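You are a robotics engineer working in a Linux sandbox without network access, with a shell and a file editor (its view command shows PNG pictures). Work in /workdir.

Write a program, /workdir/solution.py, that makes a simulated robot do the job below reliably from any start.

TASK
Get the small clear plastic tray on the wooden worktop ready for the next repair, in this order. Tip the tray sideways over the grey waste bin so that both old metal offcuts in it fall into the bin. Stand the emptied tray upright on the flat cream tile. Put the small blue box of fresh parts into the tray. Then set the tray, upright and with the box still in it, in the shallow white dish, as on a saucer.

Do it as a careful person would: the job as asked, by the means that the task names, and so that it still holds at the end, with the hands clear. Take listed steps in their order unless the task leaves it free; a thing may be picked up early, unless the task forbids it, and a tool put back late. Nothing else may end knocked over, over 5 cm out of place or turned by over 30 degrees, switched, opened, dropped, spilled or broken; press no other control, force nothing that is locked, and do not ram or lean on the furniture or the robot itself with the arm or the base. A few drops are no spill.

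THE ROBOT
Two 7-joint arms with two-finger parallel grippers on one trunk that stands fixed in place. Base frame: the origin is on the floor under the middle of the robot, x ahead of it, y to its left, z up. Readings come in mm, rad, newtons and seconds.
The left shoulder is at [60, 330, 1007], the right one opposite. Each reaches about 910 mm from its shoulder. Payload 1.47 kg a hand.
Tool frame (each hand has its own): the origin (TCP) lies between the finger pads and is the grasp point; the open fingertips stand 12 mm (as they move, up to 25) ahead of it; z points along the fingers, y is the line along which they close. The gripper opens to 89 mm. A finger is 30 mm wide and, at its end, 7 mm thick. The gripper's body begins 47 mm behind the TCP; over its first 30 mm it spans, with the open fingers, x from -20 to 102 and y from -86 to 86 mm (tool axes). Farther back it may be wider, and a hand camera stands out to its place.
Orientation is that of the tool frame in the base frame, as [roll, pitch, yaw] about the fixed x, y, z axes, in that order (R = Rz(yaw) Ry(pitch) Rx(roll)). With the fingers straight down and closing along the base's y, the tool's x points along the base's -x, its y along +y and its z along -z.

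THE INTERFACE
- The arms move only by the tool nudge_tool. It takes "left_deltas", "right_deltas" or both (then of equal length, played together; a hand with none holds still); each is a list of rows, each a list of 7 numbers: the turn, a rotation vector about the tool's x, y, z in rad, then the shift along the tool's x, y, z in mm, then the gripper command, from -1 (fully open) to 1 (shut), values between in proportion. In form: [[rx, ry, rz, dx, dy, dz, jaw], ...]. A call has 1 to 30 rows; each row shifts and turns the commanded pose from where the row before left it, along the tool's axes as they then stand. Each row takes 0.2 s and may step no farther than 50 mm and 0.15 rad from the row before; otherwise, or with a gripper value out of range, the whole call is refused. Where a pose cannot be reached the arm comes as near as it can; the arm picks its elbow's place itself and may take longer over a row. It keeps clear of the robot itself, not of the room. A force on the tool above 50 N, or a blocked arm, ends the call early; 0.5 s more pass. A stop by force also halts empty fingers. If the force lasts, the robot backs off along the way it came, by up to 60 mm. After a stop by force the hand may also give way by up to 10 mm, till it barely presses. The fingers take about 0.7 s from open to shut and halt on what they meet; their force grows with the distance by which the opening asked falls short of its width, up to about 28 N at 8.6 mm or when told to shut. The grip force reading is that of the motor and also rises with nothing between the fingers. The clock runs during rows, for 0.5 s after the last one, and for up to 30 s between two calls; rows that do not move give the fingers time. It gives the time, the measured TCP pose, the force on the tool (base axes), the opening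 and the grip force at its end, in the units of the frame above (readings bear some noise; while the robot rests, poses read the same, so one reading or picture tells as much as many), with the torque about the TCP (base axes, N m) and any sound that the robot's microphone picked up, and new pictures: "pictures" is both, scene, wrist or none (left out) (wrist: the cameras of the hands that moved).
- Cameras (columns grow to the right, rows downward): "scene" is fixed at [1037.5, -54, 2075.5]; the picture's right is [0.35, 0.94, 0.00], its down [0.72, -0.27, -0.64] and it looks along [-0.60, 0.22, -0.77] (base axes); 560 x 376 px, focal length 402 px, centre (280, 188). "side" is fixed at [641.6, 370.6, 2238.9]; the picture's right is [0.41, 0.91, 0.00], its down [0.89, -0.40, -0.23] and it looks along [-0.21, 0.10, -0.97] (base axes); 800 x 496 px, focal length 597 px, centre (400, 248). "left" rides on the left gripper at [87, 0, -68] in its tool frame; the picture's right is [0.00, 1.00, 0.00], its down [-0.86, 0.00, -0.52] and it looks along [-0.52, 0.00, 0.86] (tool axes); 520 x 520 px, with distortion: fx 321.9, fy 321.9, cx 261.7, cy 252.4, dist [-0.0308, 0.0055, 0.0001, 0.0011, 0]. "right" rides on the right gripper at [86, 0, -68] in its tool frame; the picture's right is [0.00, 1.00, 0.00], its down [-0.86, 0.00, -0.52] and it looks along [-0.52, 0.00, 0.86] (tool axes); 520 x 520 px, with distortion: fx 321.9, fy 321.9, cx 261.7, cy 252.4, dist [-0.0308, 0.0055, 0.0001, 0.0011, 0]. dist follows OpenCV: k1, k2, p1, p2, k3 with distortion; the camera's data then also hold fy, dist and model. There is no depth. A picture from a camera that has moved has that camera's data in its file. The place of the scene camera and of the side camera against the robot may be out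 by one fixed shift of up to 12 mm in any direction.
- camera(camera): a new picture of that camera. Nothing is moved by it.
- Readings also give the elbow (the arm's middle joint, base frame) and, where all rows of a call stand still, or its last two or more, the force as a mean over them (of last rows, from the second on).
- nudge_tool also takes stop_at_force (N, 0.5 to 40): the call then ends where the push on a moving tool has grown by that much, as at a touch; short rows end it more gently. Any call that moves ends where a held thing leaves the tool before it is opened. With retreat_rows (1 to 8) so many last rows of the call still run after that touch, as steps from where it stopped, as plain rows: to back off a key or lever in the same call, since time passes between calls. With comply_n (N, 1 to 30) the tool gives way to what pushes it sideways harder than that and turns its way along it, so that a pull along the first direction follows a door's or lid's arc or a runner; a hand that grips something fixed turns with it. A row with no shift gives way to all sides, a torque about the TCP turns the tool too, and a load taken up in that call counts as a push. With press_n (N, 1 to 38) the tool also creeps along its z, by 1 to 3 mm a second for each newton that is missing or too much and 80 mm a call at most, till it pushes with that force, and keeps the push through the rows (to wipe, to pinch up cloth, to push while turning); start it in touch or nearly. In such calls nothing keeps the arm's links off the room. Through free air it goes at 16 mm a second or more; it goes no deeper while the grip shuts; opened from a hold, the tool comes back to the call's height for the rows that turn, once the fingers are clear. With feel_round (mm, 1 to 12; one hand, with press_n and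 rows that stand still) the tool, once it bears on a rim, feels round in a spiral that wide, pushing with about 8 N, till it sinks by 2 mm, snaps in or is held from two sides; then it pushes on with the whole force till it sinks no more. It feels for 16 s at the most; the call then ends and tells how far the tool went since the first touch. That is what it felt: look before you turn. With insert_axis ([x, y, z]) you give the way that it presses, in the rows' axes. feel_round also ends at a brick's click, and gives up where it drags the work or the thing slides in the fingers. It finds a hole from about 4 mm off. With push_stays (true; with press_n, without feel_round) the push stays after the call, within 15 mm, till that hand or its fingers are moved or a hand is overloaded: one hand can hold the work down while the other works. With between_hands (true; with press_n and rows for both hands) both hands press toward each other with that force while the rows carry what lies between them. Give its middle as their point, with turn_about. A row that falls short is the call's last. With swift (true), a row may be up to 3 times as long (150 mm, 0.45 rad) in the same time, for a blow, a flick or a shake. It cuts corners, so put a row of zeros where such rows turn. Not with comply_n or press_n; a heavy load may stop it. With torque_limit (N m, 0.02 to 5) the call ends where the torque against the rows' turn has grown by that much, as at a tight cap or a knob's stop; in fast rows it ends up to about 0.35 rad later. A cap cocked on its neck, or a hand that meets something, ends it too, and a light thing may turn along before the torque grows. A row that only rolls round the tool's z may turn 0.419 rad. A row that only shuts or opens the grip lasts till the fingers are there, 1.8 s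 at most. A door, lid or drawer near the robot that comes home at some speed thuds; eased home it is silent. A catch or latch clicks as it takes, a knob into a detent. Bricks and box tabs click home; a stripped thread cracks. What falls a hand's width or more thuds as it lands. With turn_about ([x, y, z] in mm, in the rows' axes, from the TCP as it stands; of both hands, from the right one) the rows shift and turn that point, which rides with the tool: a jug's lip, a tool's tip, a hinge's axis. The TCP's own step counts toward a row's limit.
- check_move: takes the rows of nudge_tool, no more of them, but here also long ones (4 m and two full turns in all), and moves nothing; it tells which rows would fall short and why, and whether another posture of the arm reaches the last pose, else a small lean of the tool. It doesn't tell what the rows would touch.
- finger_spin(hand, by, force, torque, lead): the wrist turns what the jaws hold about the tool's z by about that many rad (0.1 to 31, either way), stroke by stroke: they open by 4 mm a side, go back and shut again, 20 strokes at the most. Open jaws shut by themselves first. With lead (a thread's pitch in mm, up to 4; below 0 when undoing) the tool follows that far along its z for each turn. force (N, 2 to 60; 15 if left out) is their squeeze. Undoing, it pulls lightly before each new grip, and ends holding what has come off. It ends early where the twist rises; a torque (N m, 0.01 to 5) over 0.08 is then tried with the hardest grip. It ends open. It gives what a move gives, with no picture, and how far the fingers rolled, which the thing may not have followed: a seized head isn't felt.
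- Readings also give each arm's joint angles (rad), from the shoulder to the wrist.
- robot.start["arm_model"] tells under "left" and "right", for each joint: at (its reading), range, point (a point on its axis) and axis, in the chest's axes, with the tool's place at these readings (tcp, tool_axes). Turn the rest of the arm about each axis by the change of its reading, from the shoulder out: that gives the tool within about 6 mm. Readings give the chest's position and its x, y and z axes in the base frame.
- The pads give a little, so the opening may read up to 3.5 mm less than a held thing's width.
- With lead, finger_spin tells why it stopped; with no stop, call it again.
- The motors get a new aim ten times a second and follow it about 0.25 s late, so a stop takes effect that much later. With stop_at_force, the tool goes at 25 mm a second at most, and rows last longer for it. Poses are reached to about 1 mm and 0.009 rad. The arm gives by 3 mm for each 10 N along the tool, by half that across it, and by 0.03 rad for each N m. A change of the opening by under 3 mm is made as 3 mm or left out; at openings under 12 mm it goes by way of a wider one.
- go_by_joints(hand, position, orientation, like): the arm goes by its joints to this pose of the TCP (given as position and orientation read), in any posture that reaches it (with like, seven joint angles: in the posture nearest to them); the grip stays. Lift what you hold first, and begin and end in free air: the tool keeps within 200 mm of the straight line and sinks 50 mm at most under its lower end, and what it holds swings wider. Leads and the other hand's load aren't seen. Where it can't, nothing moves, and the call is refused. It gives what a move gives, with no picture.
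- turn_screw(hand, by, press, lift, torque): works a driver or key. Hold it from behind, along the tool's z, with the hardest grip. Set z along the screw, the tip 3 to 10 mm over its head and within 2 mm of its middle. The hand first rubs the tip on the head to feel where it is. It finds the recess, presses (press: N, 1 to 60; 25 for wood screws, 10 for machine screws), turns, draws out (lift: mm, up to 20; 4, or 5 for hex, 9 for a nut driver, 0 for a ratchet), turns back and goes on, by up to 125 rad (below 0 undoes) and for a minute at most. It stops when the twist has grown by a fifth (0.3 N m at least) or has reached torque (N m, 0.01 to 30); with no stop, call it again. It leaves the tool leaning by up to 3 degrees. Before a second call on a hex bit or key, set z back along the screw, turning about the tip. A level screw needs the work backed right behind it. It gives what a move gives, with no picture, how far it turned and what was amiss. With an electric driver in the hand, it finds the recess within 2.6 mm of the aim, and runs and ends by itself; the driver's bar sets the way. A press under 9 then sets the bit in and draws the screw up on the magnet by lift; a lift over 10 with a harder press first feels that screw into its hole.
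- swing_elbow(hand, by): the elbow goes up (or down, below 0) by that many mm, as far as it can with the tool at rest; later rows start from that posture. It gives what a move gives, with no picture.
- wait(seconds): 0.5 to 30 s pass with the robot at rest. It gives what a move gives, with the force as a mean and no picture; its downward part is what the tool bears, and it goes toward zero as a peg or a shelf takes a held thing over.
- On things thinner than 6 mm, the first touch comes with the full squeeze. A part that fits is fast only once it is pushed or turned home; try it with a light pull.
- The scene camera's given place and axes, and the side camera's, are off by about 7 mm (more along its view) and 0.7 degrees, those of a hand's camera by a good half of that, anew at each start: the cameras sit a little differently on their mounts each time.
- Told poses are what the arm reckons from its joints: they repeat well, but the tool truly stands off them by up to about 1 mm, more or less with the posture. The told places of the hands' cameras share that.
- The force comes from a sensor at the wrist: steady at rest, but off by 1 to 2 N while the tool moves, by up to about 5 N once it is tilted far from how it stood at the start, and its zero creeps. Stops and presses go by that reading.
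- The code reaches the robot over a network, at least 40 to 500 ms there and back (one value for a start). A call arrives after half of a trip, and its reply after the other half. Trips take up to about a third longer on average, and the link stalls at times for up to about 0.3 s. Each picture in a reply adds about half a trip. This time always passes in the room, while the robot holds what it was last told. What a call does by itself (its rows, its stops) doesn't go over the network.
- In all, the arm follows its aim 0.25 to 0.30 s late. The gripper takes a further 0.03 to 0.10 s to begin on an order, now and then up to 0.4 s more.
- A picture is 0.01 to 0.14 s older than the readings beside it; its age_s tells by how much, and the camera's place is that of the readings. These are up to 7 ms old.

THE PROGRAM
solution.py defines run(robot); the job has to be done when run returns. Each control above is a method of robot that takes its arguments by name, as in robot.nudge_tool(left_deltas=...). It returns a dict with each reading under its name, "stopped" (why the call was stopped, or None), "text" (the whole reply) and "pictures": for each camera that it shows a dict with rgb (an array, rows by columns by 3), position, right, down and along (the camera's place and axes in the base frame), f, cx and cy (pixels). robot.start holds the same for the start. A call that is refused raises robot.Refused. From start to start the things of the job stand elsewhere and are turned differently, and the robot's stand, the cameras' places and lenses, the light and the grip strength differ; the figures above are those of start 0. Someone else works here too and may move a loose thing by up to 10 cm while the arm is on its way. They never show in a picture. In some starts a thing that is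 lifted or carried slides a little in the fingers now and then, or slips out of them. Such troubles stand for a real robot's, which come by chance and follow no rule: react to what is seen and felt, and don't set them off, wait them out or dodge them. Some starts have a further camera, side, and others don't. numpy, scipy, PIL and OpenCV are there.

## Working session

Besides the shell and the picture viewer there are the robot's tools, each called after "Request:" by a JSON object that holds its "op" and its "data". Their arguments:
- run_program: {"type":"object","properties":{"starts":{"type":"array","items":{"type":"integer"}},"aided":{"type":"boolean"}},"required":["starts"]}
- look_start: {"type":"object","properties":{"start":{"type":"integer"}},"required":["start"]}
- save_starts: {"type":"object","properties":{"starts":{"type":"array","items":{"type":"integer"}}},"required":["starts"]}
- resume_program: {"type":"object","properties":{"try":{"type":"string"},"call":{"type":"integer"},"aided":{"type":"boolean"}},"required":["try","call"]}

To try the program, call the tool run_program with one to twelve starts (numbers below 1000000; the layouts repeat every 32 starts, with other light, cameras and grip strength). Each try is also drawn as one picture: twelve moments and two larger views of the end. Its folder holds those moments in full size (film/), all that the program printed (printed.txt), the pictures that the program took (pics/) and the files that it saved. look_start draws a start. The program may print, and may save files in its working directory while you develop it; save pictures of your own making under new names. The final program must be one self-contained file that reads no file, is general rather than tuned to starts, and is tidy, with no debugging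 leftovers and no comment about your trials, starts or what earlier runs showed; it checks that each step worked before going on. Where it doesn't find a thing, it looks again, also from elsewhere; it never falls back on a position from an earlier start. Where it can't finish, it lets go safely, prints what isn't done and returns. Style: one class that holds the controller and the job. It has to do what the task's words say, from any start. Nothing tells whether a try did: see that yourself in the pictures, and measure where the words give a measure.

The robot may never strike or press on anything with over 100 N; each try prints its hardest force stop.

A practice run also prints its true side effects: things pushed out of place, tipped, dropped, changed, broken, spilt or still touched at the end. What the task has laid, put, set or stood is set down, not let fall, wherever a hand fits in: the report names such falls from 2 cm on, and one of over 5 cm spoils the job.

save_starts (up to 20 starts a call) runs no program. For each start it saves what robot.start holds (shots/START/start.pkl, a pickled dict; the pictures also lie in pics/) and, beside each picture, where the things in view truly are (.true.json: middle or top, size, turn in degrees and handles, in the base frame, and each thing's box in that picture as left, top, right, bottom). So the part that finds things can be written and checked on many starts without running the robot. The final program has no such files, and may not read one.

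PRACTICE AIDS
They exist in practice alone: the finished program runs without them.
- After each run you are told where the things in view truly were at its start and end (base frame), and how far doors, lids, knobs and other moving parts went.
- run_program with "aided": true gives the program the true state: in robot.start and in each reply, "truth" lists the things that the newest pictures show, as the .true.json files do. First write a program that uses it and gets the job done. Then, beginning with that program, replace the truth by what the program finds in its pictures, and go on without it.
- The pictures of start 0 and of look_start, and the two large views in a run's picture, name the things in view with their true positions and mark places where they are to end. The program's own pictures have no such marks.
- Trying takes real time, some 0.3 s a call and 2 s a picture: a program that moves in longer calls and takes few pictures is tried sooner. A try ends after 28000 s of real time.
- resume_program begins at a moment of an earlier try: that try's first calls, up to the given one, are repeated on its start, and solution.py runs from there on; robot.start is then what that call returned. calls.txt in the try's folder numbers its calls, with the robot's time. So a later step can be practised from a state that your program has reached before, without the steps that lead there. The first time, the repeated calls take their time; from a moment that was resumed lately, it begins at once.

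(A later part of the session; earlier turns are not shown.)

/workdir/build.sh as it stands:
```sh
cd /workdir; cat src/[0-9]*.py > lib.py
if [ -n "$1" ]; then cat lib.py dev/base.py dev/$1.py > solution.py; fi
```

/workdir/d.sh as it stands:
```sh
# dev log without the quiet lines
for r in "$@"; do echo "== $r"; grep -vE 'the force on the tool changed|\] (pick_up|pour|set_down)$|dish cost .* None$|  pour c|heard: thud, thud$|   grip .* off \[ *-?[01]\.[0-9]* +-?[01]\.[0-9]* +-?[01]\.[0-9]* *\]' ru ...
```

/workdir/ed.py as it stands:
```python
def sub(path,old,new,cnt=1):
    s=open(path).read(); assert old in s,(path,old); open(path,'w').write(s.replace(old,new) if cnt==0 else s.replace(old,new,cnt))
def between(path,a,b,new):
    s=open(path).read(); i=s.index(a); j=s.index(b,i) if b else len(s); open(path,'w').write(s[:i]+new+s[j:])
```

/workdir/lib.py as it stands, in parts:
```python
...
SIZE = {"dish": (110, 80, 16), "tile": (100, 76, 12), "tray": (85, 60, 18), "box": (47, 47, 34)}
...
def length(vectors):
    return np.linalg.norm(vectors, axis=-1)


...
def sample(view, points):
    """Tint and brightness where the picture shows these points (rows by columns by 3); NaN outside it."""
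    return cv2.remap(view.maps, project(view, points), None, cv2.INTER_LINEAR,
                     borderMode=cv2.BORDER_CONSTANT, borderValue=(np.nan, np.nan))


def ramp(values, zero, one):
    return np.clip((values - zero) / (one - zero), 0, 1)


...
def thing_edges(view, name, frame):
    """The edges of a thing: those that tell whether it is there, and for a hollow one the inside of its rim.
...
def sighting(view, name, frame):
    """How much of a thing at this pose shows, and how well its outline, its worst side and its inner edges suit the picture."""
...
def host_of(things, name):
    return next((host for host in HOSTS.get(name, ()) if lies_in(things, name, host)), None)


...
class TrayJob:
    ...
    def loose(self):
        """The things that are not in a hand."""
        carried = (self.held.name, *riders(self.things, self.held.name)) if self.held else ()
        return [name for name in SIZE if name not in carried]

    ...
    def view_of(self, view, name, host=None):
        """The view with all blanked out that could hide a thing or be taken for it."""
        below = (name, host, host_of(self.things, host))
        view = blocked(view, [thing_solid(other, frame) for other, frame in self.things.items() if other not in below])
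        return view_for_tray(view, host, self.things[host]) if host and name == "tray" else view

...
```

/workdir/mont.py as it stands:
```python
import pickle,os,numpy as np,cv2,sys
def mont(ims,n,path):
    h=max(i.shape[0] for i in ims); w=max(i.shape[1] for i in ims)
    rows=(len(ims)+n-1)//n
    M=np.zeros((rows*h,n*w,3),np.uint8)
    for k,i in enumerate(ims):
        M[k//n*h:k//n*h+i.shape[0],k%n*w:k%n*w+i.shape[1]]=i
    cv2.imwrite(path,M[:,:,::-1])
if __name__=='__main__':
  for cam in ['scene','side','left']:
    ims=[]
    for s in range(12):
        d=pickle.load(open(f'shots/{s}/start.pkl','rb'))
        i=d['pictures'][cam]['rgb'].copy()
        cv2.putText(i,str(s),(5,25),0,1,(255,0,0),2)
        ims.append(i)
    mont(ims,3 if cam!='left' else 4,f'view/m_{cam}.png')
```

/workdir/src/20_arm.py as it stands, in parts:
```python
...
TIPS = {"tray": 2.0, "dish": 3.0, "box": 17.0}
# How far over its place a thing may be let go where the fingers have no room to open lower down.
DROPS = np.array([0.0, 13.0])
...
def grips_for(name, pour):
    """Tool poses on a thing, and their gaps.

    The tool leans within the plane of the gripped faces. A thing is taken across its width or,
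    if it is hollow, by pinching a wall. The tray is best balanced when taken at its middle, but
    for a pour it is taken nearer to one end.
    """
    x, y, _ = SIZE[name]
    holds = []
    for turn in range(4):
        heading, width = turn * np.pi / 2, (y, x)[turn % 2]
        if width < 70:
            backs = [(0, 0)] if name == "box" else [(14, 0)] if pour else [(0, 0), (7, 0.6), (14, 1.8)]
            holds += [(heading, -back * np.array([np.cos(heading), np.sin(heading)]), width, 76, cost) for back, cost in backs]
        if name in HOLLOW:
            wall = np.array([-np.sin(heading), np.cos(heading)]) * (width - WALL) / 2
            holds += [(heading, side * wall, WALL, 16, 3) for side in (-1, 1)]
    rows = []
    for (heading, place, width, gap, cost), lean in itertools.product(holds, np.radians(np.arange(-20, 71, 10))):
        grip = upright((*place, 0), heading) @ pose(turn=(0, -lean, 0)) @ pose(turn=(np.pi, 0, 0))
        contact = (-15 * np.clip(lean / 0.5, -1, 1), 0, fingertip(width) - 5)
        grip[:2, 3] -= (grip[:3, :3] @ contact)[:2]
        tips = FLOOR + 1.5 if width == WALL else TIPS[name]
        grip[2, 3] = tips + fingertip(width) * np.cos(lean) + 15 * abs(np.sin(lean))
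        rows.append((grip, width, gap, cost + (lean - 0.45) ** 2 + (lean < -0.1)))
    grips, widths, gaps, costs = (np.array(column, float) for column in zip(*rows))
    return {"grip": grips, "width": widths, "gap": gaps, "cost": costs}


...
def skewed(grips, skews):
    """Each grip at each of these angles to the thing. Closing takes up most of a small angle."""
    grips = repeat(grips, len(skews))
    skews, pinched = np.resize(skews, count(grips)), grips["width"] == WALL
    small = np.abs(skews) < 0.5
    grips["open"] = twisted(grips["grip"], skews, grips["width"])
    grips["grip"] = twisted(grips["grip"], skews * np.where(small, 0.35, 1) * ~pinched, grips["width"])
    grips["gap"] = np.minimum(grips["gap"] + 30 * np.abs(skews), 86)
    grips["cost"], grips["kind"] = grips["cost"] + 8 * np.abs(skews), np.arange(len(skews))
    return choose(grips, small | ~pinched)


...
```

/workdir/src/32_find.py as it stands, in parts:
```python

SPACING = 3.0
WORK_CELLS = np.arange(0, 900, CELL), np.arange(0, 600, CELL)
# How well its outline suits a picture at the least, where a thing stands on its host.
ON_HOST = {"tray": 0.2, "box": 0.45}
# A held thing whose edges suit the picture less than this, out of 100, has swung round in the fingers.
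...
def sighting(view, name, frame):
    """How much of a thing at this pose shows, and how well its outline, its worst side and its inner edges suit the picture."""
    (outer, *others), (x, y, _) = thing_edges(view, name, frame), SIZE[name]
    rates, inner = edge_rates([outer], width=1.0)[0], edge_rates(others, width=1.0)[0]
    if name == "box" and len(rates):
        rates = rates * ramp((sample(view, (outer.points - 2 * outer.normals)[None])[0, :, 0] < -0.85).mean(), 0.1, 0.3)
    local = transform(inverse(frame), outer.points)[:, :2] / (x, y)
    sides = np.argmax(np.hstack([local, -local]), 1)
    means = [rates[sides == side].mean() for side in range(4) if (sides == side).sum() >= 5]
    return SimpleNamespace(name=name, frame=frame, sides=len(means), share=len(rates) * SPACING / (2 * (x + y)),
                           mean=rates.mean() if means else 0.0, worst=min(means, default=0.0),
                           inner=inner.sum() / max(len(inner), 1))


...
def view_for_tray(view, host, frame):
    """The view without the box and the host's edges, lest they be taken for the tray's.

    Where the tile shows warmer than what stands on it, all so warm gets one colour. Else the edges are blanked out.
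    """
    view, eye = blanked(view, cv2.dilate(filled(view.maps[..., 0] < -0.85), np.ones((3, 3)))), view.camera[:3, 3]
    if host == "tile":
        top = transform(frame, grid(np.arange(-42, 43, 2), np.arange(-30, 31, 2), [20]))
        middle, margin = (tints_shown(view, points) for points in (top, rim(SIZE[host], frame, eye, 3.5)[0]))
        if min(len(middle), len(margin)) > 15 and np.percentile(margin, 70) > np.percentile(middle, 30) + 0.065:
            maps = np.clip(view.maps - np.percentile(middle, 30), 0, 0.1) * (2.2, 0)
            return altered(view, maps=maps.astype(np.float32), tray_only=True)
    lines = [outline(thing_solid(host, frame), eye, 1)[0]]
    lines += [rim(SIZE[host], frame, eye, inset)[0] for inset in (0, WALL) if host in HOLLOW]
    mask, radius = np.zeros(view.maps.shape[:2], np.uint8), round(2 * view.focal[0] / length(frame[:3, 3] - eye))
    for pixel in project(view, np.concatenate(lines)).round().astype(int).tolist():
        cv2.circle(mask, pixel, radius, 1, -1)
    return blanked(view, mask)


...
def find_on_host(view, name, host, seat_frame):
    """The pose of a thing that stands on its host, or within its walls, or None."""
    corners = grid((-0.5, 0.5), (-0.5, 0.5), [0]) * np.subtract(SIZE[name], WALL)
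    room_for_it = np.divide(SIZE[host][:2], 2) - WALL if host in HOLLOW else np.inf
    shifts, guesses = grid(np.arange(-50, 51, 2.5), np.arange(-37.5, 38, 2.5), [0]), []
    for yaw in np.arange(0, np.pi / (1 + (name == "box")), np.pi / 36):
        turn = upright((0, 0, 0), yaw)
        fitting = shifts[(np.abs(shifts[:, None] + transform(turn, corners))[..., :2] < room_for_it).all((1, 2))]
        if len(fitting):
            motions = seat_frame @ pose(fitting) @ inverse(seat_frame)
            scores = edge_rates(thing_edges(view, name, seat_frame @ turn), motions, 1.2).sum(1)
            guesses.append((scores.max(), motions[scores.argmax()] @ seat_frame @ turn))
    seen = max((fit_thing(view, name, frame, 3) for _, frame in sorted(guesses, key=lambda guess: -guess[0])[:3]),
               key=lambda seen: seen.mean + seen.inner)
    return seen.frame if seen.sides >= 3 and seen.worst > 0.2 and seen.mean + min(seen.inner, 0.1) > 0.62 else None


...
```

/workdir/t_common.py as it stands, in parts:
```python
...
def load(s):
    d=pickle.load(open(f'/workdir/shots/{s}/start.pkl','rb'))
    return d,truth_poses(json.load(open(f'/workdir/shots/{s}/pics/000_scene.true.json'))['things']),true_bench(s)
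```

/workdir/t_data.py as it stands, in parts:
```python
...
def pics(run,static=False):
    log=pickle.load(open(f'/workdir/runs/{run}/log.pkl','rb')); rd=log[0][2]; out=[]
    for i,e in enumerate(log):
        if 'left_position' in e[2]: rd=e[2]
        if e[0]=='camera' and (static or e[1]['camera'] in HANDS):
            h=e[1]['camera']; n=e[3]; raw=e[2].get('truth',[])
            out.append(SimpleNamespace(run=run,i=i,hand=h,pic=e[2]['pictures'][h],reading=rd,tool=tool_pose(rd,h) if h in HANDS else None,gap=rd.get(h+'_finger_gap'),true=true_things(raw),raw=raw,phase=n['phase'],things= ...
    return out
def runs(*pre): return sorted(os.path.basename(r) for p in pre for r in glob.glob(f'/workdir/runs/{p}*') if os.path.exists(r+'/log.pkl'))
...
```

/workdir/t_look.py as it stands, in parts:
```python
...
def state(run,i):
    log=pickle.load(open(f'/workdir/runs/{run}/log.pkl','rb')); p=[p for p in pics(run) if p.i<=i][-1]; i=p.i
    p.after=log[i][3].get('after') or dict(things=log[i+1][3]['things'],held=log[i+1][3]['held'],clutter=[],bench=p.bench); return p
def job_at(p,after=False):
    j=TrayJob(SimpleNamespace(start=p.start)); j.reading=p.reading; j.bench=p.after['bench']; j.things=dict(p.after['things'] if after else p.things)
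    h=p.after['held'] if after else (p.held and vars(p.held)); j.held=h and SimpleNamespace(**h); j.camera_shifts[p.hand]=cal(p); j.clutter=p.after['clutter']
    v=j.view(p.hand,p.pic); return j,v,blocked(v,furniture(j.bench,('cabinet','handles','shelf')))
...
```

```bash
cd /workdir; export OMP_NUM_THREADS=1 OPENBLAS_NUM_THREADS=1; python - <<'E'
from ed import *
sub('src/20_arm.py','''    if it is hollow, by pinching a wall. The tray is best balanced when taken at its middle, but
    for a pour it is taken nearer to one end.
    """
    x, y, _ = SIZE[name]
    holds = []
    for turn in range(4):
        heading, width = turn * np.pi / 2, (y, x)[turn % 2]
        if width < 70:
            backs = [(0, 0)] if name == "box" else [(14, 0)] if pour else [(0, 0), (7, 0.6), (14, 1.8)]
            holds += [(heading, -back * np.array([np.cos(heading), np.sin(heading)]), width, 76, cost) for back, cost in backs]
''','''    if it is hollow, by pinching a wall.
    """
    x, y, _ = SIZE[name]
    holds = []
    for turn in range(4):
        heading, width = turn * np.pi / 2, (y, x)[turn % 2]
        if width < 70:
            ahead = np.array([np.cos(heading), np.sin(heading)])
            holds += [(heading, -back * ahead, width, gap, cost) for back, gap, cost in SPANS["pour" if pour else name]]
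''')
sub('src/20_arm.py','''# How far over its place a thing may be let go''','''# Grips across a thing's width: how far back from its middle, the opening on the way in, and the cost.
# A thing is best balanced when taken at its middle, but for a pour the tray is taken nearer to one end.
SPANS = {"pour": ((14, 76, 0),), "tray": ((0, 76, 0), (7, 76, 0.6), (14, 76, 1.8)), "box": ((0, 76, 0), (11, 62, 4))}
# How far over its place a thing may be let go''')
sub('src/20_arm.py','''np.minimum(grips["gap"] + 30 * np.abs(skews), 86)''','''np.clip(grips["width"] + 14 + 30 * np.abs(skews), grips["gap"], 86)''')
E
sh build.sh; cp moved.pkl moved_old.pkl; time python t_moved.py
```

```text
187 easy 181 hard 3 tight 1 none 2
9.5:[709.  19.] bin131 b[306. 232.] 99
14.5:[674.  93.] bin137 b[229. 259.] 99
real	0m16.908s
user	0m31.762s
sys	0m0.401s
```

```bash
cd /workdir; sh d.sh 021_54 021_52 021_51; cat t_host.py | head -40
```

```text
== 021_54
[7] look +dish; ERR dish [-3.4 5.8 0. ] 0; +tile; +tray; ERR tray [176.5 297. 0. ] 84
[18] look FORGOT tray; +box
[41] look +tray; ERR tray [120.8 -73.8 12. ] 12
[41] tray->tilerw60l60s | [47] look FORGOT tray
[49] look +tray
[49] tray->tilerw60l50s | [67] look slid tray [ 1.8 -0. 3.5] 3deg depth 12.1
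[72] look slid tray [-1.3 0. -3. ] 2deg depth 14.9
[84] box->trayrw47l50s | [99] look slid box [ 0. -0.1 -3.6] 1deg depth 20.0
[111] tray->dishrw60l20s | [144] END [] 251.1
== 021_52
[7] tray->tilerw60l40s | [22] SLID tray [-3.5 0.3 4. ] in thing [-0.1 -0.3 -5.3] t45.4 since grip 3.0 z1235 n8
[23] look slid tray [-2. -0. 4.2] 5deg depth 10.0
[25] look slid tray [-1.2 -0. 2.3] 0deg depth 7.7
[27] SLID tray [0.4 1.9 4.2] in thing [ 3.2 -1.9 -2.7] t57.8 since grip 15.4 z1234 n17
[28] look slid tray [-3.5 -0. 2.9] 1deg depth 4.9
[32] look slid tray [-1.5 -0. 0.1] 4deg depth 3.8
[41] box->trayrw47l60s | [55] NO CARRY
[74] box->trayrw47l60s | [91] look slid box [-0. -1.8 -0.8] 1deg depth 16.8
[93] look slid box [0. 2.2 0.6] 1deg depth 16.3
[102] tray->dishrw60l50s | [118] look slid tray [ 0.9 -0. 2.6] 2deg depth 14.1
[130] END [] 202.0
== 021_51
[5] tray->tilerw60l30s | [26] SLID tray [-2.5 -0.7 4. ] in thing [-0.1 0.7 -4.7] t54.4 since grip 21.8 z1062 n5
[27] look slid tray [-0.4 0. 3.6] 1deg depth 11.3
[35] box->trayrw47l70s | [41] MOVED box [704.0, -28.0, 895.0] y47 -> [675.0, 24.0, 895.0] y51 pick_up
[43] look JUMP box [705.4, -25.4, 895.0] y-43 -> [676.7, 27.1, 895.0] y-39
[45] none5s | [51] look +box
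[51] none5s | [55] look +box
[55] none4s | [59] look +box
[59] none4s | [63] look +box
[63] none4s | [67] look +box
[67] none4s | [70] look +box
[70] none4s | [75] look +box
[75] none4s | [80] look +box; ERR box [2. 0.4 0. ] -5
[80] none4s | [84] look +box
[84] none4s | [89] look +box
[89] none4s | [93] look +box; ERR box [1.2 0.1 0. ] -4
[93] none4s | [97] look +box
[97] none4s | [101] look +box
[101] none5s | [104] END ['put the box into the tray', 'set the tray in the dish'] 239.3
from t_look import *
from multiprocessing import Pool
import lib
def one(r):
    rows=[]; log=pickle.load(open(f'/workdir/runs/{r}/log.pkl','rb'))
    for p in pics(r):
        p.after=log[p.i][3].get('after')
        if not p.after or p.held or p.i>150: continue
        j,_,v=job_at(p,True); T=dict(j.things)
        for n,h in (('tray','tile'),('tray','dish'),('box','tray')):
            if h not in T or h not in p.true or length(T[h][:3,3]-p.true[h].frame[:3,3])>8 or length(T[h][:3,3]-v.camera[:3,3])>500: continue
            there=n in p.true and lies_in({n:p.true[n].frame,h:p.true[h].frame},n,h)
            j.things={k:f for k,f in T.items() if k!=n and (k!='box' or n!='tray')}; w=j.view_of(v,n,h); f=find_on_host(w,n,h,T[h]@seat(h))
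            if f is None:
                if there: s=fit_thing(w,n,p.true[n].frame,6); rows.append((n,h,'miss',s.mean,s.worst,s.inner,s.share,s.sides,r,p.i))
                continue
            s=sighting(w,n,f); g=thing_edges(w,n,f); inner=edge_rates(g[1:],width=1.)
            ok=there and length(f[:3,3]-p.true[n].frame[:3,3])<8
            rows.append((n,h,'ok' if ok else 'off' if there else 'none',s.mean,s.worst,inner.mean() if inner.size else 0,s.share,s.sides,r,p.i))
    return rows
if __name__=='__main__':
    rows=sum(Pool(2).map(one,runs('016','015_start2','014_start18','014_start19')),[]); pickle.dump(rows,open('rows4.pkl','wb'))
    for k in sorted({w[:3] for w in rows}):
        a=np.array([w[3:8] for w in rows if w[:3]==k]); q=[0,10,50] if k[2]=='ok' else [50,90,100]
        print(k,len(a),*[f'{t} {np.percentile(c,q)}' for t,c in (('mean',a[:,0]),('worst',a[:,1]),('inner',a[:,2]),('m+i',a[:,0]+a[:,2]),('share',a[:,3]))])
```

```bash
cd /workdir; export OMP_NUM_THREADS=1 OPENBLAS_NUM_THREADS=1; cat t_look.py; python t_look.py 021_54:7:tray:160 021_54:41:tray:160
```

```text
# t_look.py RUN:CALL[:name[:mm]] ...  pictures with what the program knew after the look
from t_data import *
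from mont import mont
def state(run,i):
    log=pickle.load(open(f'/workdir/runs/{run}/log.pkl','rb')); p=[p for p in pics(run) if p.i<=i][-1]; i=p.i
    p.after=log[i][3].get('after') or dict(things=log[i+1][3]['things'],held=log[i+1][3]['held'],clutter=[],bench=p.bench); return p
def job_at(p,after=False):
    j=TrayJob(SimpleNamespace(start=p.start)); j.reading=p.reading; j.bench=p.after['bench']; j.things=dict(p.after['things'] if after else p.things)
    h=p.after['held'] if after else (p.held and vars(p.held)); j.held=h and SimpleNamespace(**h); j.camera_shifts[p.hand]=cal(p); j.clutter=p.after['clutter']
    v=j.view(p.hand,p.pic); return j,v,blocked(v,furniture(j.bench,('cabinet','handles','shelf')))
if __name__=='__main__':
    ims=[]; px=440
    for a in sys.argv[1:]:
        a=a.split(':'); run=a[0].replace('_','_start'); p=state(run,int(a[1])); j,v0,v=job_at(p,True)
        T={**p.things,**j.things}
        if len(a)>2:
            F=T.get(a[2]); F=p.true[a[2]].frame if F is None else F
            im,M=zoom(p,v,F[:3,3]+9*UP,float(a[3]) if len(a)>3 else 75,px)
        else: M=np.array([[px/520,0,0],[0,px/520,0]]); im=cv2.resize(p.pic['rgb'],(px,px),interpolation=cv2.INTER_AREA)
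        for n,F in T.items():
            if n=='bin': continue
            if len(a)>2 and n==a[2] or n not in j.loose():
                if n in j.loose(): draw_edges(im,M,thing_edges(j.view_of(v,n,host_of(T,n)),n,F))
                else: draw_edges(im,M,thing_edges(blocked(altered(v0,bench=None),[thing_solid('box',T['box'])] if n=='tray' and j.held.load is not None else []),n,F@(j.held.bias if n==j.held.name else np.eye(4))))
            elif (inverse(v.camera)@F)[2,3]>60: draw_box(im,M,v,F,SIZE[n],(255,0,255) if n in j.things else (255,0,0))
        for c in j.clutter:
            ij=np.argwhere(np.abs(c.field-2)<3); P=transform(j.bench,np.column_stack([ij*CELL,0*ij[:,0]]))
            for q in (project(v,P)@M[:,:2].T+M[:,2]).round().astype(int).tolist(): cv2.circle(im,q,0,(0,255,255),-1)
        cv2.putText(im,':'.join(a),(3,15),0,.5,(255,0,255),1); ims.append(im)
    mont(ims,min(len(ims),4),'view/m.png')
```

View /workdir/view/m.png

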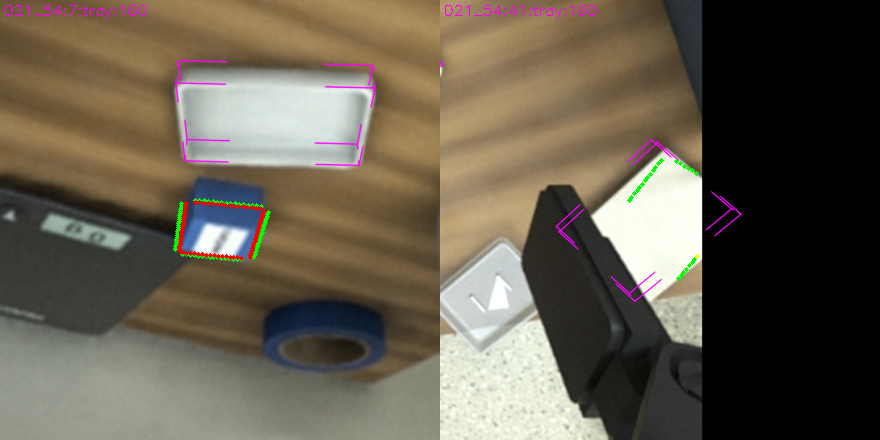

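```bash
cd /workdir; export OMP_NUM_THREADS=1 OPENBLAS_NUM_THREADS=1; python - <<'E'
from t_look import *
p=state('021_start54',7); j,_,v=job_at(p,True); F=j.things['tray']; w=j.view_of(v,'tray')
o=thing_edges(w,'tray',F)[0]; print(sample(w,(o.points-2*o.normals)[None])[0,:,0].round(1)); s=sighting(w,'tray',F); print(s.mean,s.worst,s.inner,s.share,s.sides)
p=state('021_start54',41); j,_,v=job_at(p,True); F=j.things['tray']; w=j.view_of(v,'tray','tile'); s=sighting(w,'tray',F); print(s.mean,s.worst,s.inner,s.share,s.sides,w.tray_only)
rows=pickle.load(open('rows4.pkl','rb'))
for k in sorted({w[:3] for w in rows}):
    a=np.array([w[3:8] for w in rows if w[:3]==k]); print(k,len(a),np.percentile(a[:,3],[0,5,10,50,100]).round(2))
E
```

```text
[-1.1 -1.1 -1.  -0.7 -0.6 -0.6 -0.6 -0.6 -0.6 -0.6 -0.6 -0.6 -0.6 -0.7 -1.  -1.1 -1.  -1.3 -1.4 -1.4 -1.4 -1.4 -1.4 -1.4 -1.4 -1.4 -1.4 -1.4 -1.4 -1.4 -1.4 -1.3 -0.4 -0.4 -0.5 -0.6 -0.7 -0.7 -0.8
 -0.8 -0.9 -0.9 -1.  -1.  -1.  -1.1 -1.1 -1.  -1.  -0.9 -0.9 -0.8 -0.8 -0.7 -0.6 -0.5 -0.4 -0.6 -0.6 -0.6 -0.6 -0.6 -0.6 -0.7 -0.7 -0.8 -0.8 -0.9 -0.9 -1.  -1.  -1.1 -1.1 -1.2 -1.2 -1.2 -1.1 -1.1
 -1.1 -1.  -1.  -0.9]
0.9485345083038982 0.932666711807251 -0.5645683400855377 0.8482758620689655 4
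0.8020512378878064 0.7420818408330282 0.0 0.2793103448275862 3 True
('box', 'tray', 'miss') 12 [0.4  0.4  0.4  0.41 0.46]
('box', 'tray', 'ok') 63 [0.7  0.9  0.93 0.99 1.05]
('tray', 'dish', 'miss') 2 [0.24 0.25 0.26 0.33 0.42]
('tray', 'dish', 'ok') 13 [0.38 0.45 0.5  0.54 0.85]
('tray', 'tile', 'miss') 50 [0.   0.   0.   0.   0.38]
('tray', 'tile', 'ok') 89 [0.38 0.4  0.45 0.68 0.85]
```

```bash
cd /workdir; export OMP_NUM_THREADS=1 OPENBLAS_NUM_THREADS=1; python - <<'E'
from ed import *
sub('src/32_find.py','''    if name == "box" and len(rates):
        rates = rates * ramp((sample(view, (outer.points - 2 * outer.normals)[None])[0, :, 0] < -0.85).mean(), 0.1, 0.3)
''','''    if len(rates):
        blue = (sample(view, (outer.points - 2 * outer.normals)[None])[0, :, 0] < BLUE).mean()
        rates = rates * (ramp(blue, 0.1, 0.3) if name == "box" else ramp(blue, 0.5, 0.25))
''')
sub('src/32_find.py','view.maps[..., 0] < -0.85','view.maps[..., 0] < BLUE')
sub('src/32_find.py','SPACING = 3.0\n','SPACING = 3.0\n# Tints under this one are blue.\nBLUE = -0.85\n')
sub('src/32_find.py','''    return seen.frame if seen.sides >= 3 and seen.worst > 0.2 and seen.mean + min(seen.inner, 0.1) > 0.62 else None
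''','''    shown = seen.sides >= 3 and seen.share > 0.33
    return seen.frame if shown and seen.worst > 0.2 and seen.mean + min(seen.inner, 0.1) > 0.62 else None
''')
E
sh build.sh real
cat > t_blue.py <<'E'
from t_look import *
from multiprocessing import Pool
def one(r):
    rows=[]; log=pickle.load(open(f'/workdir/runs/{r}/log.pkl','rb'))
    for p in pics(r):
        p.after=log[p.i][3].get('after')
        if not p.after or p.i>150: continue
        j,_,v=job_at(p,True)
        for n in ('tray','tile','dish'):
            if n in j.things and n in j.loose() and n in p.true and length(j.things[n][:3,3]-p.true[n].frame[:3,3])<8:
                w=j.view_of(v,n,host_of(j.things,n)); o=thing_edges(w,n,j.things[n])[0]
                if len(o.points)>15: rows.append((n,(sample(w,(o.points-2*o.normals)[None])[0,:,0]<BLUE).mean(),r,p.i,len(o.points)))
    return rows
if __name__=='__main__':
    rows=sum(Pool(2).map(one,runs('021','018')),[]); print(len(rows)); print(*sorted(rows,key=lambda r:-r[1])[:8],sep='\n')
E
python t_blue.py
```

```text
1206
('tile', np.float64(0.07692307692307693), '021_start46', 56, 26)
('tile', np.float64(0.05555555555555555), '018_start40', 104, 18)
('dish', np.float64(0.046511627906976744), '018_start40', 58, 43)
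('tile', np.float64(0.04), '021_start54', 103, 25)
('tile', np.float64(0.038461538461538464), '018_start40', 70, 26)
('tile', np.float64(0.03571428571428571), '018_start42', 63, 28)
('tile', np.float64(0.031914893617021274), '021_start55', 77, 94)
('tile', np.float64(0.021739130434782608), '021_start48', 98, 46)
```

Request:
{"op": "run_program", "data": {"starts": [51,57,58,59,60,61,62,64,65,66,67,68], "aided": true}}

```text
start 51: the program ran to its end; ended at 297 s after 185 calls; force stops 0; side effects: none; picture: runs/022_start51/film.png
truly, at the start (base frame, mm): screw tray middle [636.0, -142.0, 904.0], turned -70.0 degrees; waste bin middle [547.0, 78.0, 1030.0], turned 29.0 degrees; metal offcut middle [650.0, -137.0, 900.0], turned -70.0 degrees; metal offcut middle [622.0, -147.0, 900.0], turned -70.0 degrees; ceramic soldering tile middle [751.0, -249.0, 901.0], turned 31.0 degrees; motors box middle [704.0, -28.0, 912.0], turned -43.0 degrees; screw tray top [636.0, -142.0, 899.0], turned -70.0 degrees; parts dish middle [832.0, -74.0, 903.0], turned 137.0 degrees; cable box middle [795.0, 209.0, 1337.0], turned -42.0 degrees; masking tape middle [729.0, 276.0, 907.0], turned 45.0 degrees
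truly, at the end (base frame, mm): screw tray middle [828.0, -70.0, 908.0], turned 47.0 degrees; waste bin middle [547.0, 78.0, 1030.0], turned 29.0 degrees; ceramic soldering tile middle [751.0, -249.0, 901.0], turned 31.0 degrees; motors box middle [821.0, -67.0, 920.0], turned 46.0 degrees; screw tray top [828.0, -70.0, 903.0], turned 47.0 degrees; parts dish middle [832.0, -74.0, 903.0], turned 137.0 degrees; cable box middle [795.0, 209.0, 1337.0], turned -42.0 degrees; masking tape middle [729.0, 276.0, 907.0], turned 45.0 degrees
truly, parts that move: cameras drawer slides from 0 (shut) to 130 (open) mm: 0 at the start, 0 to 0 on the way, 0 at the end; motors drawer slides from 0 (shut) to 130 (open) mm: 0 at the start, 0 to 0 on the way, 0 at the end; shields drawer slides from 0 (shut) to 130 (open) mm: 0 at the start, 0 to 0 on the way, 0 at the end; kitchen scale tare button slides from 0 (shut) to 2 (open) mm: -0 at the start, -0 to -0 on the way, -0 at the end; boards drawer slides from 0 (shut) to 130 (open) mm: 0 at the start, 0 to 0 on the way, 0 at the end; picks drawer slides from 0 (shut) to 130 (open) mm: 0 at the start, 0 to 0 on the way, 0 at the end; grey cupboard drawer slides from 0 (shut) to 475 (open) mm: 0 at the start, 0 to 0 on the way, 0 at the end; tested drawer slides from 0 (shut) to 130 (open) mm: 0 at the start, 0 to 0 on the way, 0 at the end
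The job is done.

start 57: the program ran to its end; ended at 152 s after 95 calls; force stops 0; side effects: none; picture: runs/022_start57/film.png
truly, at the start (base frame, mm): screw tray middle [716.0, -13.0, 904.0], turned 150.0 degrees; waste bin middle [538.0, 93.0, 1030.0], turned -129.0 degrees; ceramic soldering tile middle [747.0, -270.0, 901.0], turned 138.0 degrees; motors box middle [684.0, -200.0, 912.0], turned -123.0 degrees; screw tray top [716.0, -13.0, 899.0], turned 150.0 degrees; parts dish middle [858.0, -141.0, 903.0], turned -123.0 degrees
truly, at the end (base frame, mm): screw tray middle [860.0, -138.0, 908.0], turned -33.0 degrees; waste bin middle [538.0, 93.0, 1030.0], turned -129.0 degrees; ceramic soldering tile middle [747.0, -270.0, 901.0], turned 138.0 degrees; motors box middle [866.0, -125.0, 920.0], turned 149.0 degrees; screw tray top [860.0, -138.0, 903.0], turned -33.0 degrees; parts dish middle [858.0, -141.0, 903.0], turned -123.0 degrees
truly, parts that move: cameras drawer slides from 0 (shut) to 130 (open) mm: 0 at the start, 0 to 0 on the way, 0 at the end; motors drawer slides from 0 (shut) to 130 (open) mm: 0 at the start, 0 to 0 on the way, 0 at the end; kitchen scale tare button slides from 0 (shut) to 2 (open) mm: -0 at the start, -0 to -0 on the way, -0 at the end; shields drawer slides from 0 (shut) to 130 (open) mm: 0 at the start, 0 to 0 on the way, 0 at the end; boards drawer slides from 0 (shut) to 130 (open) mm: 0 at the start, 0 to 0 on the way, 0 at the end; grey cupboard drawer slides from 0 (shut) to 475 (open) mm: 0 at the start, 0 to 0 on the way, 0 at the end; picks drawer slides from 0 (shut) to 130 (open) mm: 0 at the start, 0 to 0 on the way, 0 at the end; tested drawer slides from 0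 (shut) to 130 (open) mm: 0 at the start, 0 to 0 on the way, 0 at the end
The job is done.

start 58: the program ran to its end; ended at 144 s after 91 calls; force stops 0; side effects: none; picture: runs/022_start58/film.png
truly, at the start (base frame, mm): screw tray middle [639.0, -180.0, 904.0], turned -146.0 degrees; waste bin middle [506.0, 67.0, 1030.0], turned 45.0 degrees; ceramic soldering tile middle [734.0, -259.0, 901.0], turned 80.0 degrees; motors box middle [699.0, 1.0, 912.0], turned -66.0 degrees; screw tray top [639.0, -180.0, 899.0], turned -146.0 degrees; parts dish middle [810.0, -138.0, 903.0], turned 45.0 degrees; cable box middle [831.0, 244.0, 1337.0], turned -42.0 degrees; masking tape middle [689.0, 237.0, 907.0], turned 45.0 degrees
truly, at the end (base frame, mm): screw tray middle [808.0, -138.0, 908.0], turned 134.0 degrees; waste bin middle [506.0, 67.0, 1030.0], turned 45.0 degrees; ceramic soldering tile middle [734.0, -259.0, 901.0], turned 80.0 degrees; motors box middle [806.0, -140.0, 920.0], turned -138.0 degrees; screw tray top [808.0, -138.0, 903.0], turned 134.0 degrees; parts dish middle [810.0, -138.0, 903.0], turned 45.0 degrees; cable box middle [831.0, 244.0, 1337.0], turned -42.0 degrees; masking tape middle [689.0, 237.0, 907.0], turned 45.0 degrees
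truly, parts that move: cameras drawer slides from 0 (shut) to 130 (open) mm: 0 at the start, 0 to 0 on the way, 0 at the end; motors drawer slides from 0 (shut) to 130 (open) mm: 0 at the start, 0 to 0 on the way, 0 at the end; kitchen scale tare button slides from 0 (shut) to 2 (open) mm: -0 at the start, -0 to -0 on the way, -0 at the end; shields drawer slides from 0 (shut) to 130 (open) mm: 0 at the start, 0 to 0 on the way, 0 at the end; boards drawer slides from 0 (shut) to 130 (open) mm: 0 at the start, 0 to 0 on the way, 0 at the end; picks drawer slides from 0 (shut) to 130 (open) mm: 0 at the start, 0 to 0 on the way, 0 at the end; grey cupboard drawer slides from 0 (shut) to 475 (open) mm: 0 at the start, 0 to 0 on the way, 0 at the end; tested drawer slides from 0 (shut) to 130 (open) mm: 0 at the start, 0 to 0 on the way, 0 at the end
The job is done.

start 59: the program ran to its end; ended at 137 s after 94 calls; force stops 0; side effects: none; picture: runs/022_start59/film.png
truly, at the start (base frame, mm): screw tray middle [678.0, -78.0, 904.0], turned 176.0 degrees; waste bin middle [477.0, 72.0, 1030.0], turned -120.0 degrees; ceramic soldering tile middle [696.0, -249.0, 901.0], turned -41.0 degrees; motors box middle [810.0, -55.0, 912.0], turned -46.0 degrees; screw tray top [678.0, -78.0, 899.0], turned 176.0 degrees; parts dish middle [746.0, 11.0, 903.0], turned -46.0 degrees
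truly, at the end (base frame, mm): screw tray middle [743.0, 14.0, 908.0], turned 44.0 degrees; waste bin middle [477.0, 72.0, 1030.0], turned -120.0 degrees; ceramic soldering tile middle [696.0, -249.0, 901.0], turned -41.0 degrees; motors box middle [735.0, 23.0, 920.0], turned -47.0 degrees; screw tray top [743.0, 14.0, 903.0], turned 44.0 degrees; parts dish middle [746.0, 11.0, 903.0], turned -46.0 degrees
truly, parts that move: cameras drawer slides from 0 (shut) to 130 (open) mm: 0 at the start, 0 to 0 on the way, 0 at the end; motors drawer slides from 0 (shut) to 130 (open) mm: 0 at the start, 0 to 0 on the way, 0 at the end; shields drawer slides from 0 (shut) to 130 (open) mm: 0 at the start, 0 to 0 on the way, 0 at the end; kitchen scale tare button slides from 0 (shut) to 2 (open) mm: -0 at the start, -0 to -0 on the way, -0 at the end; grey cupboard drawer slides from 0 (shut) to 475 (open) mm: 0 at the start, 0 to 0 on the way, 0 at the end; boards drawer slides from 0 (shut) to 130 (open) mm: 0 at the start, 0 to 0 on the way, 0 at the end; picks drawer slides from 0 (shut) to 130 (open) mm: 0 at the start, 0 to 0 on the way, 0 at the end; tested drawer slides from 0 (shut) to 130 (open) mm: 0 at the start, 0 to 0 on the way, 0 at the end
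The job is done.

start 60: the program ran to its end; ended at 171 s after 107 calls; force stops 0; side effects: none; picture: runs/022_start60/film.png
truly, at the start (base frame, mm): screw tray middle [651.0, -28.0, 904.0], turned -101.0 degrees; waste bin middle [590.0, 188.0, 1030.0], turned 51.0 degrees; metal offcut middle [665.0, -31.0, 900.0], turned -101.0 degrees; metal offcut middle [636.0, -25.0, 900.0], turned -101.0 degrees; ceramic soldering tile middle [767.0, -177.0, 901.0], turned 14.0 degrees; motors box middle [803.0, 40.0, 912.0], turned 54.0 degrees; screw tray top [651.0, -28.0, 899.0], turned -101.0 degrees; parts dish middle [841.0, -71.0, 903.0], turned -49.0 degrees
truly, at the end (base frame, mm): screw tray middle [845.0, -78.0, 908.0], turned -139.0 degrees; waste bin middle [590.0, 188.0, 1030.0], turned 50.0 degrees; ceramic soldering tile middle [767.0, -177.0, 901.0], turned 14.0 degrees; motors box middle [851.0, -85.0, 920.0], turned 42.0 degrees; screw tray top [845.0, -78.0, 903.0], turned -139.0 degrees; parts dish middle [841.0, -71.0, 903.0], turned -49.0 degrees
truly, parts that move: cameras drawer slides from 0 (shut) to 130 (open) mm: 0 at the start, 0 to 0 on the way, 0 at the end; motors drawer slides from 0 (shut) to 130 (open) mm: 0 at the start, 0 to 0 on the way, 0 at the end; kitchen scale tare button slides from 0 (shut) to 2 (open) mm: -0 at the start, -0 to -0 on the way, -0 at the end; shields drawer slides from 0 (shut) to 130 (open) mm: 0 at the start, 0 to 0 on the way, 0 at the end; boards drawer slides from 0 (shut) to 130 (open) mm: 0 at the start, 0 to 0 on the way, 0 at the end; picks drawer slides from 0 (shut) to 130 (open) mm: 0 at the start, 0 to 0 on the way, 0 at the end; grey cupboard drawer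 slides from 0 (shut) to 475 (open) mm: 0 at the start, 0 to 0 on the way, 0 at the end; tested drawer slides from 0 (shut) to 130 (open) mm: 0 at the start, 0 to 0 on the way, 0 at the end
The job is done.

start 61: the program ran to its end; ended at 167 s after 97 calls; force stops 0; side effects: none; picture: runs/022_start61/film.png
truly, at the start (base frame, mm): screw tray middle [713.0, -146.0, 904.0], turned -119.0 degrees; waste bin middle [513.0, 8.0, 1030.0], turned 40.0 degrees; ceramic soldering tile middle [696.0, -301.0, 901.0], turned 52.0 degrees; motors box middle [808.0, -52.0, 912.0], turned 140.0 degrees; screw tray top [713.0, -146.0, 899.0], turned -119.0 degrees; parts dish middle [896.0, -122.0, 903.0], turned 45.0 degrees; cable box middle [831.0, 173.0, 1337.0], turned -42.0 degrees
truly, at the end (base frame, mm): screw tray middle [896.0, -121.0, 908.0], turned 135.0 degrees; waste bin middle [513.0, 8.0, 1030.0], turned 40.0 degrees; ceramic soldering tile middle [696.0, -301.0, 901.0], turned 52.0 degrees; motors box middle [894.0, -121.0, 920.0], turned 135.0 degrees; screw tray top [896.0, -121.0, 903.0], turned 135.0 degrees; parts dish middle [896.0, -122.0, 903.0], turned 45.0 degrees; cable box middle [831.0, 173.0, 1337.0], turned -42.0 degrees
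truly, parts that move: cameras drawer slides from 0 (shut) to 130 (open) mm: 0 at the start, 0 to 0 on the way, 0 at the end; motors drawer slides from 0 (shut) to 130 (open) mm: 0 at the start, 0 to 0 on the way, 0 at the end; shields drawer slides from 0 (shut) to 130 (open) mm: 0 at the start, 0 to 0 on the way, 0 at the end; boards drawer slides from 0 (shut) to 130 (open) mm: 0 at the start, 0 to 0 on the way, 0 at the end; picks drawer slides from 0 (shut) to 130 (open) mm: 0 at the start, 0 to 0 on the way, 0 at the end; tested drawer slides from 0 (shut) to 130 (open) mm: 0 at the start, 0 to 0 on the way, 0 at the end; kitchen scale tare button slides from 0 (shut) to 2 (open) mm: -0 at the start, -0 to -0 on the way, -0 at the end; grey cupboard drawer slides from 0 (shut) to 475 (open) mm: 0 at the start, 0 to 0 on the way, 0 at the end
The job is done.

start 62: the program ran to its end; ended at 174 s after 97 calls; force stops 0; side effects: none; picture: runs/022_start62/film.png
truly, at the start (base frame, mm): screw tray middle [752.0, -114.0, 904.0], turned 16.0 degrees; waste bin middle [513.0, -21.0, 1030.0], turned 168.0 degrees; metal offcut middle [747.0, -99.0, 900.0], turned 16.0 degrees; ceramic soldering tile middle [718.0, -272.0, 901.0], turned 10.0 degrees; motors box middle [838.0, -22.0, 912.0], turned -132.0 degrees; screw tray top [752.0, -114.0, 899.0], turned 16.0 degrees; parts dish middle [876.0, -148.0, 903.0], turned 38.0 degrees; cable box middle [831.0, 173.0, 1337.0], turned -42.0 degrees
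truly, at the end (base frame, mm): screw tray middle [875.0, -149.0, 908.0], turned 128.0 degrees; waste bin middle [514.0, -23.0, 1032.0], turned 168.0 degrees; metal offcut middle [499.0, 31.0, 896.0], turned 26.0 degrees; ceramic soldering tile middle [718.0, -272.0, 901.0], turned 10.0 degrees; motors box middle [874.0, -150.0, 920.0], turned -52.0 degrees; screw tray top [875.0, -149.0, 903.0], turned 128.0 degrees; parts dish middle [876.0, -148.0, 903.0], turned 38.0 degrees; cable box middle [831.0, 173.0, 1337.0], turned -42.0 degrees
truly, parts that move: cameras drawer slides from 0 (shut) to 130 (open) mm: 0 at the start, 0 to 0 on the way, 0 at the end; motors drawer slides from 0 (shut) to 130 (open) mm: 0 at the start, 0 to 0 on the way, 0 at the end; shields drawer slides from 0 (shut) to 130 (open) mm: 0 at the start, 0 to 0 on the way, 0 at the end; boards drawer slides from 0 (shut) to 130 (open) mm: 0 at the start, 0 to 0 on the way, 0 at the end; picks drawer slides from 0 (shut) to 130 (open) mm: 0 at the start, 0 to 0 on the way, 0 at the end; tested drawer slides from 0 (shut) to 130 (open) mm: 0 at the start, 0 to 0 on the way, 0 at the end; kitchen scale tare button slides from 0 (shut) to 2 (open) mm: -0 at the start, -0 to -0 on the way, -0 at the end; grey cupboard drawer slides from 0 (shut) to 475 (open) mm: 0 at the start, 0 to 0 on the way, 0 at the end
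The job is done.

start 64: the program ran to its end; ended at 187 s after 117 calls; force stops 0; side effects: none; picture: runs/022_start64/film.png
truly, at the start (base frame, mm): screw tray middle [559.0, 433.0, 904.0], turned 21.0 degrees; waste bin middle [336.0, 547.0, 1030.0], turned 87.0 degrees; metal offcut middle [554.0, 447.0, 900.0], turned 21.0 degrees; metal offcut middle [564.0, 419.0, 900.0], turned 21.0 degrees; ceramic soldering tile middle [717.0, 443.0, 901.0], turned 22.0 degrees; motors box middle [515.0, 553.0, 912.0], turned 137.0 degrees; screw tray top [559.0, 433.0, 899.0], turned 21.0 degrees; parts dish middle [763.0, 570.0, 903.0], turned 90.0 degrees
truly, at the end (base frame, mm): screw tray middle [739.0, 568.0, 908.0], turned -19.0 degrees; waste bin middle [336.0, 547.0, 1030.0], turned 87.0 degrees; ceramic soldering tile middle [717.0, 443.0, 901.0], turned 22.0 degrees; motors box middle [738.0, 566.0, 920.0], turned 71.0 degrees; screw tray top [739.0, 568.0, 903.0], turned -19.0 degrees; parts dish middle [740.0, 572.0, 903.0], turned 71.0 degrees
truly, parts that move: cameras drawer slides from 0 (shut) to 130 (open) mm: 0 at the start, 0 to 0 on the way, 0 at the end; motors drawer slides from 0 (shut) to 130 (open) mm: 0 at the start, 0 to 0 on the way, 0 at the end; kitchen scale tare button slides from 0 (shut) to 2 (open) mm: -0 at the start, -0 to -0 on the way, -0 at the end; shields drawer slides from 0 (shut) to 130 (open) mm: 0 at the start, 0 to 0 on the way, 0 at the end; boards drawer slides from 0 (shut) to 130 (open) mm: 0 at the start, 0 to 0 on the way, 0 at the end; picks drawer slides from 0 (shut) to 130 (open) mm: 0 at the start, 0 to 0 on the way, 0 at the end; tested drawer slides from 0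 (shut) to 130 (open) mm: 0 at the start, 0 to 0 on the way, 0 at the end; grey cupboard drawer slides from 0 (shut) to 475 (open) mm: 0 at the start, 0 to 0 on the way, 0 at the end
The job is done.

start 65: the program ran to its end; ended at 207 s after 120 calls; force stops 0; side effects: none; picture: runs/022_start65/film.png
truly, at the start (base frame, mm): screw tray middle [764.0, -35.0, 904.0], turned -85.0 degrees; waste bin middle [535.0, 11.0, 1030.0], turned -137.0 degrees; ceramic soldering tile middle [767.0, -269.0, 901.0], turned -106.0 degrees; motors box middle [666.0, -161.0, 912.0], turned 46.0 degrees; screw tray top [764.0, -35.0, 899.0], turned -85.0 degrees; parts dish middle [876.0, -141.0, 903.0], turned 45.0 degrees
truly, at the end (base frame, mm): screw tray middle [843.0, -124.0, 908.0], turned -62.0 degrees; waste bin middle [535.0, 11.0, 1030.0], turned -137.0 degrees; ceramic soldering tile middle [767.0, -269.0, 901.0], turned -106.0 degrees; motors box middle [843.0, -124.0, 920.0], turned 27.0 degrees; screw tray top [843.0, -124.0, 903.0], turned -62.0 degrees; parts dish middle [844.0, -124.0, 903.0], turned 27.0 degrees
truly, parts that move: cameras drawer slides from 0 (shut) to 130 (open) mm: 0 at the start, 0 to 0 on the way, 0 at the end; motors drawer slides from 0 (shut) to 130 (open) mm: 0 at the start, 0 to 0 on the way, 0 at the end; shields drawer slides from 0 (shut) to 130 (open) mm: 0 at the start, 0 to 0 on the way, 0 at the end; kitchen scale tare button slides from 0 (shut) to 2 (open) mm: -0 at the start, -0 to -0 on the way, -0 at the end; grey cupboard drawer slides from 0 (shut) to 475 (open) mm: 0 at the start, 0 to 0 on the way, 0 at the end; boards drawer slides from 0 (shut) to 130 (open) mm: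 0 at the start, 0 to 0 on the way, 0 at the end; picks drawer slides from 0 (shut) to 130 (open) mm: 0 at the start, 0 to 0 on the way, 0 at the end; tested drawer slides from 0 (shut) to 130 (open) mm: 0 at the start, 0 to 0 on the way, 0 at the end
The job is done.

start 66: the program ran to its end; ended at 207 s after 119 calls; force stops 0; side effects: none; picture: runs/022_start66/film.png
truly, at the start (base frame, mm): screw tray middle [906.0, -142.0, 904.0], turned 64.0 degrees; waste bin middle [518.0, 39.0, 1030.0], turned 55.0 degrees; ceramic soldering tile middle [799.0, -307.0, 901.0], turned 67.0 degrees; motors box middle [627.0, -139.0, 912.0], turned 153.0 degrees; screw tray top [906.0, -142.0, 899.0], turned 64.0 degrees; parts dish middle [789.0, -52.0, 903.0], turned -35.0 degrees
truly, at the end (base frame, mm): screw tray middle [786.0, -51.0, 908.0], turned -125.0 degrees; waste bin middle [518.0, 39.0, 1030.0], turned 55.0 degrees; ceramic soldering tile middle [799.0, -307.0, 901.0], turned 67.0 degrees; motors box middle [778.0, -42.0, 920.0], turned 143.0 degrees; screw tray top [786.0, -51.0, 903.0], turned -125.0 degrees; parts dish middle [789.0, -52.0, 903.0], turned -35.0 degrees
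truly, parts that move: cameras drawer slides from 0 (shut) to 130 (open) mm: 0 at the start, 0 to 0 on the way, 0 at the end; kitchen scale tare button slides from 0 (shut) to 2 (open) mm: -0 at the start, -0 to -0 on the way, -0 at the end; motors drawer slides from 0 (shut) to 130 (open) mm: 0 at the start, 0 to 0 on the way, 0 at the end; shields drawer slides from 0 (shut) to 130 (open) mm: 0 at the start, 0 to 0 on the way, 0 at the end; boards drawer slides from 0 (shut) to 130 (open) mm: 0 at the start, 0 to 0 on the way, 0 at the end; picks drawer slides from 0 (shut) to 130 (open) mm: 0 at the start, 0 to 0 on the way, 0 at the end; tested drawer slides from 0 (shut) to 130 (open) mm: 0 at the start, 0 to 0 on the way, 0 at the end; grey cupboard drawer slides from 0 (shut) to 475 (open) mm: 0 at the start, 0 to 0 on the way, 0 at the end
The job is done.

start 67: the program ran to its end; ended at 167 s after 98 calls; force stops 0; side effects: none; picture: runs/022_start67/film.png
truly, at the start (base frame, mm): screw tray middle [631.0, -161.0, 904.0], turned 176.0 degrees; waste bin middle [508.0, 85.0, 1030.0], turned -53.0 degrees; ceramic soldering tile middle [721.0, -248.0, 901.0], turned -123.0 degrees; motors box middle [735.0, -42.0, 912.0], turned 100.0 degrees; screw tray top [631.0, -161.0, 899.0], turned 176.0 degrees; parts dish middle [818.0, -134.0, 903.0], turned 68.0 degrees
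truly, at the end (base frame, mm): screw tray middle [814.0, -139.0, 908.0], turned 158.0 degrees; waste bin middle [508.0, 85.0, 1030.0], turned -53.0 degrees; ceramic soldering tile middle [721.0, -248.0, 901.0], turned -123.0 degrees; motors box middle [810.0, -147.0, 920.0], turned 158.0 degrees; screw tray top [814.0, -139.0, 903.0], turned 158.0 degrees; parts dish middle [818.0, -134.0, 903.0], turned 67.0 degrees
truly, parts that move: cameras drawer slides from 0 (shut) to 130 (open) mm: 0 at the start, 0 to 0 on the way, 0 at the end; motors drawer slides from 0 (shut) to 130 (open) mm: 0 at the start, 0 to 0 on the way, 0 at the end; boards drawer slides from 0 (shut) to 130 (open) mm: 0 at the start, 0 to 0 on the way, 0 at the end; shields drawer slides from 0 (shut) to 130 (open) mm: 0 at the start, 0 to 0 on the way, 0 at the end; picks drawer slides from 0 (shut) to 130 (open) mm: 0 at the start, 0 to 0 on the way, 0 at the end; kitchen scale tare button slides from 0 (shut) to 2 (open) mm: -0 at the start, -0 to -0 on the way, -0 at the end; tested drawer slides from 0 (shut) to 130 (open) mm: 0 at the start, 0 to 0 on the way, 0 at the end; grey cupboard drawer slides from 0 (shut) to 475 (open) mm: 0 at the start, 0 to 0 on the way, 0 at the end
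The job is done.

start 68: the program ran to its end; ended at 238 s after 130 calls; force stops 0; side effects: none; picture: runs/022_start68/film.png
truly, at the start (base frame, mm): screw tray middle [610.0, 439.0, 904.0], turned -92.0 degrees; waste bin middle [385.0, 457.0, 1030.0], turned -174.0 degrees; ceramic soldering tile middle [692.0, 282.0, 901.0], turned 40.0 degrees; motors box middle [565.0, 516.0, 912.0], turned -119.0 degrees; screw tray top [610.0, 439.0, 899.0], turned -92.0 degrees; parts dish middle [739.0, 431.0, 903.0], turned -138.0 degrees; cable box middle [465.0, 710.0, 1337.0], turned 3.0 degrees
truly, at the end (base frame, mm): screw tray middle [738.0, 429.0, 908.0], turned -48.0 degrees; waste bin middle [385.0, 457.0, 1030.0], turned -174.0 degrees; ceramic soldering tile middle [692.0, 282.0, 901.0], turned 40.0 degrees; motors box middle [738.0, 430.0, 920.0], turned 134.0 degrees; screw tray top [738.0, 429.0, 903.0], turned -48.0 degrees; parts dish middle [739.0, 431.0, 903.0], turned -138.0 degrees; cable box middle [465.0, 710.0, 1337.0], turned 3.0 degrees
truly, parts that move: cameras drawer slides from 0 (shut) to 130 (open) mm: 0 at the start, 0 to 0 on the way, 0 at the end; motors drawer slides from 0 (shut) to 130 (open) mm: 0 at the start, 0 to 0 on the way, 0 at the end; shields drawer slides from 0 (shut) to 130 (open) mm: 0 at the start, 0 to 0 on the way, 0 at the end; kitchen scale tare button slides from 0 (shut) to 2 (open) mm: -0 at the start, -0 to -0 on the way, -0 at the end; grey cupboard drawer slides from 0 (shut) to 475 (open) mm: 0 at the start, 0 to 0 on the way, 0 at the end; boards drawer slides from 0 (shut) to 130 (open) mm: 0 at the start, 0 to 0 on the way, 0 at the end; picks drawer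 slides from 0 (shut) to 130 (open) mm: 0 at the start, 0 to 0 on the way, 0 at the end; tested drawer slides from 0 (shut) to 130 (open) mm: 0 at the start, 0 to 0 on the way, 0 at the end
The job is done.
```

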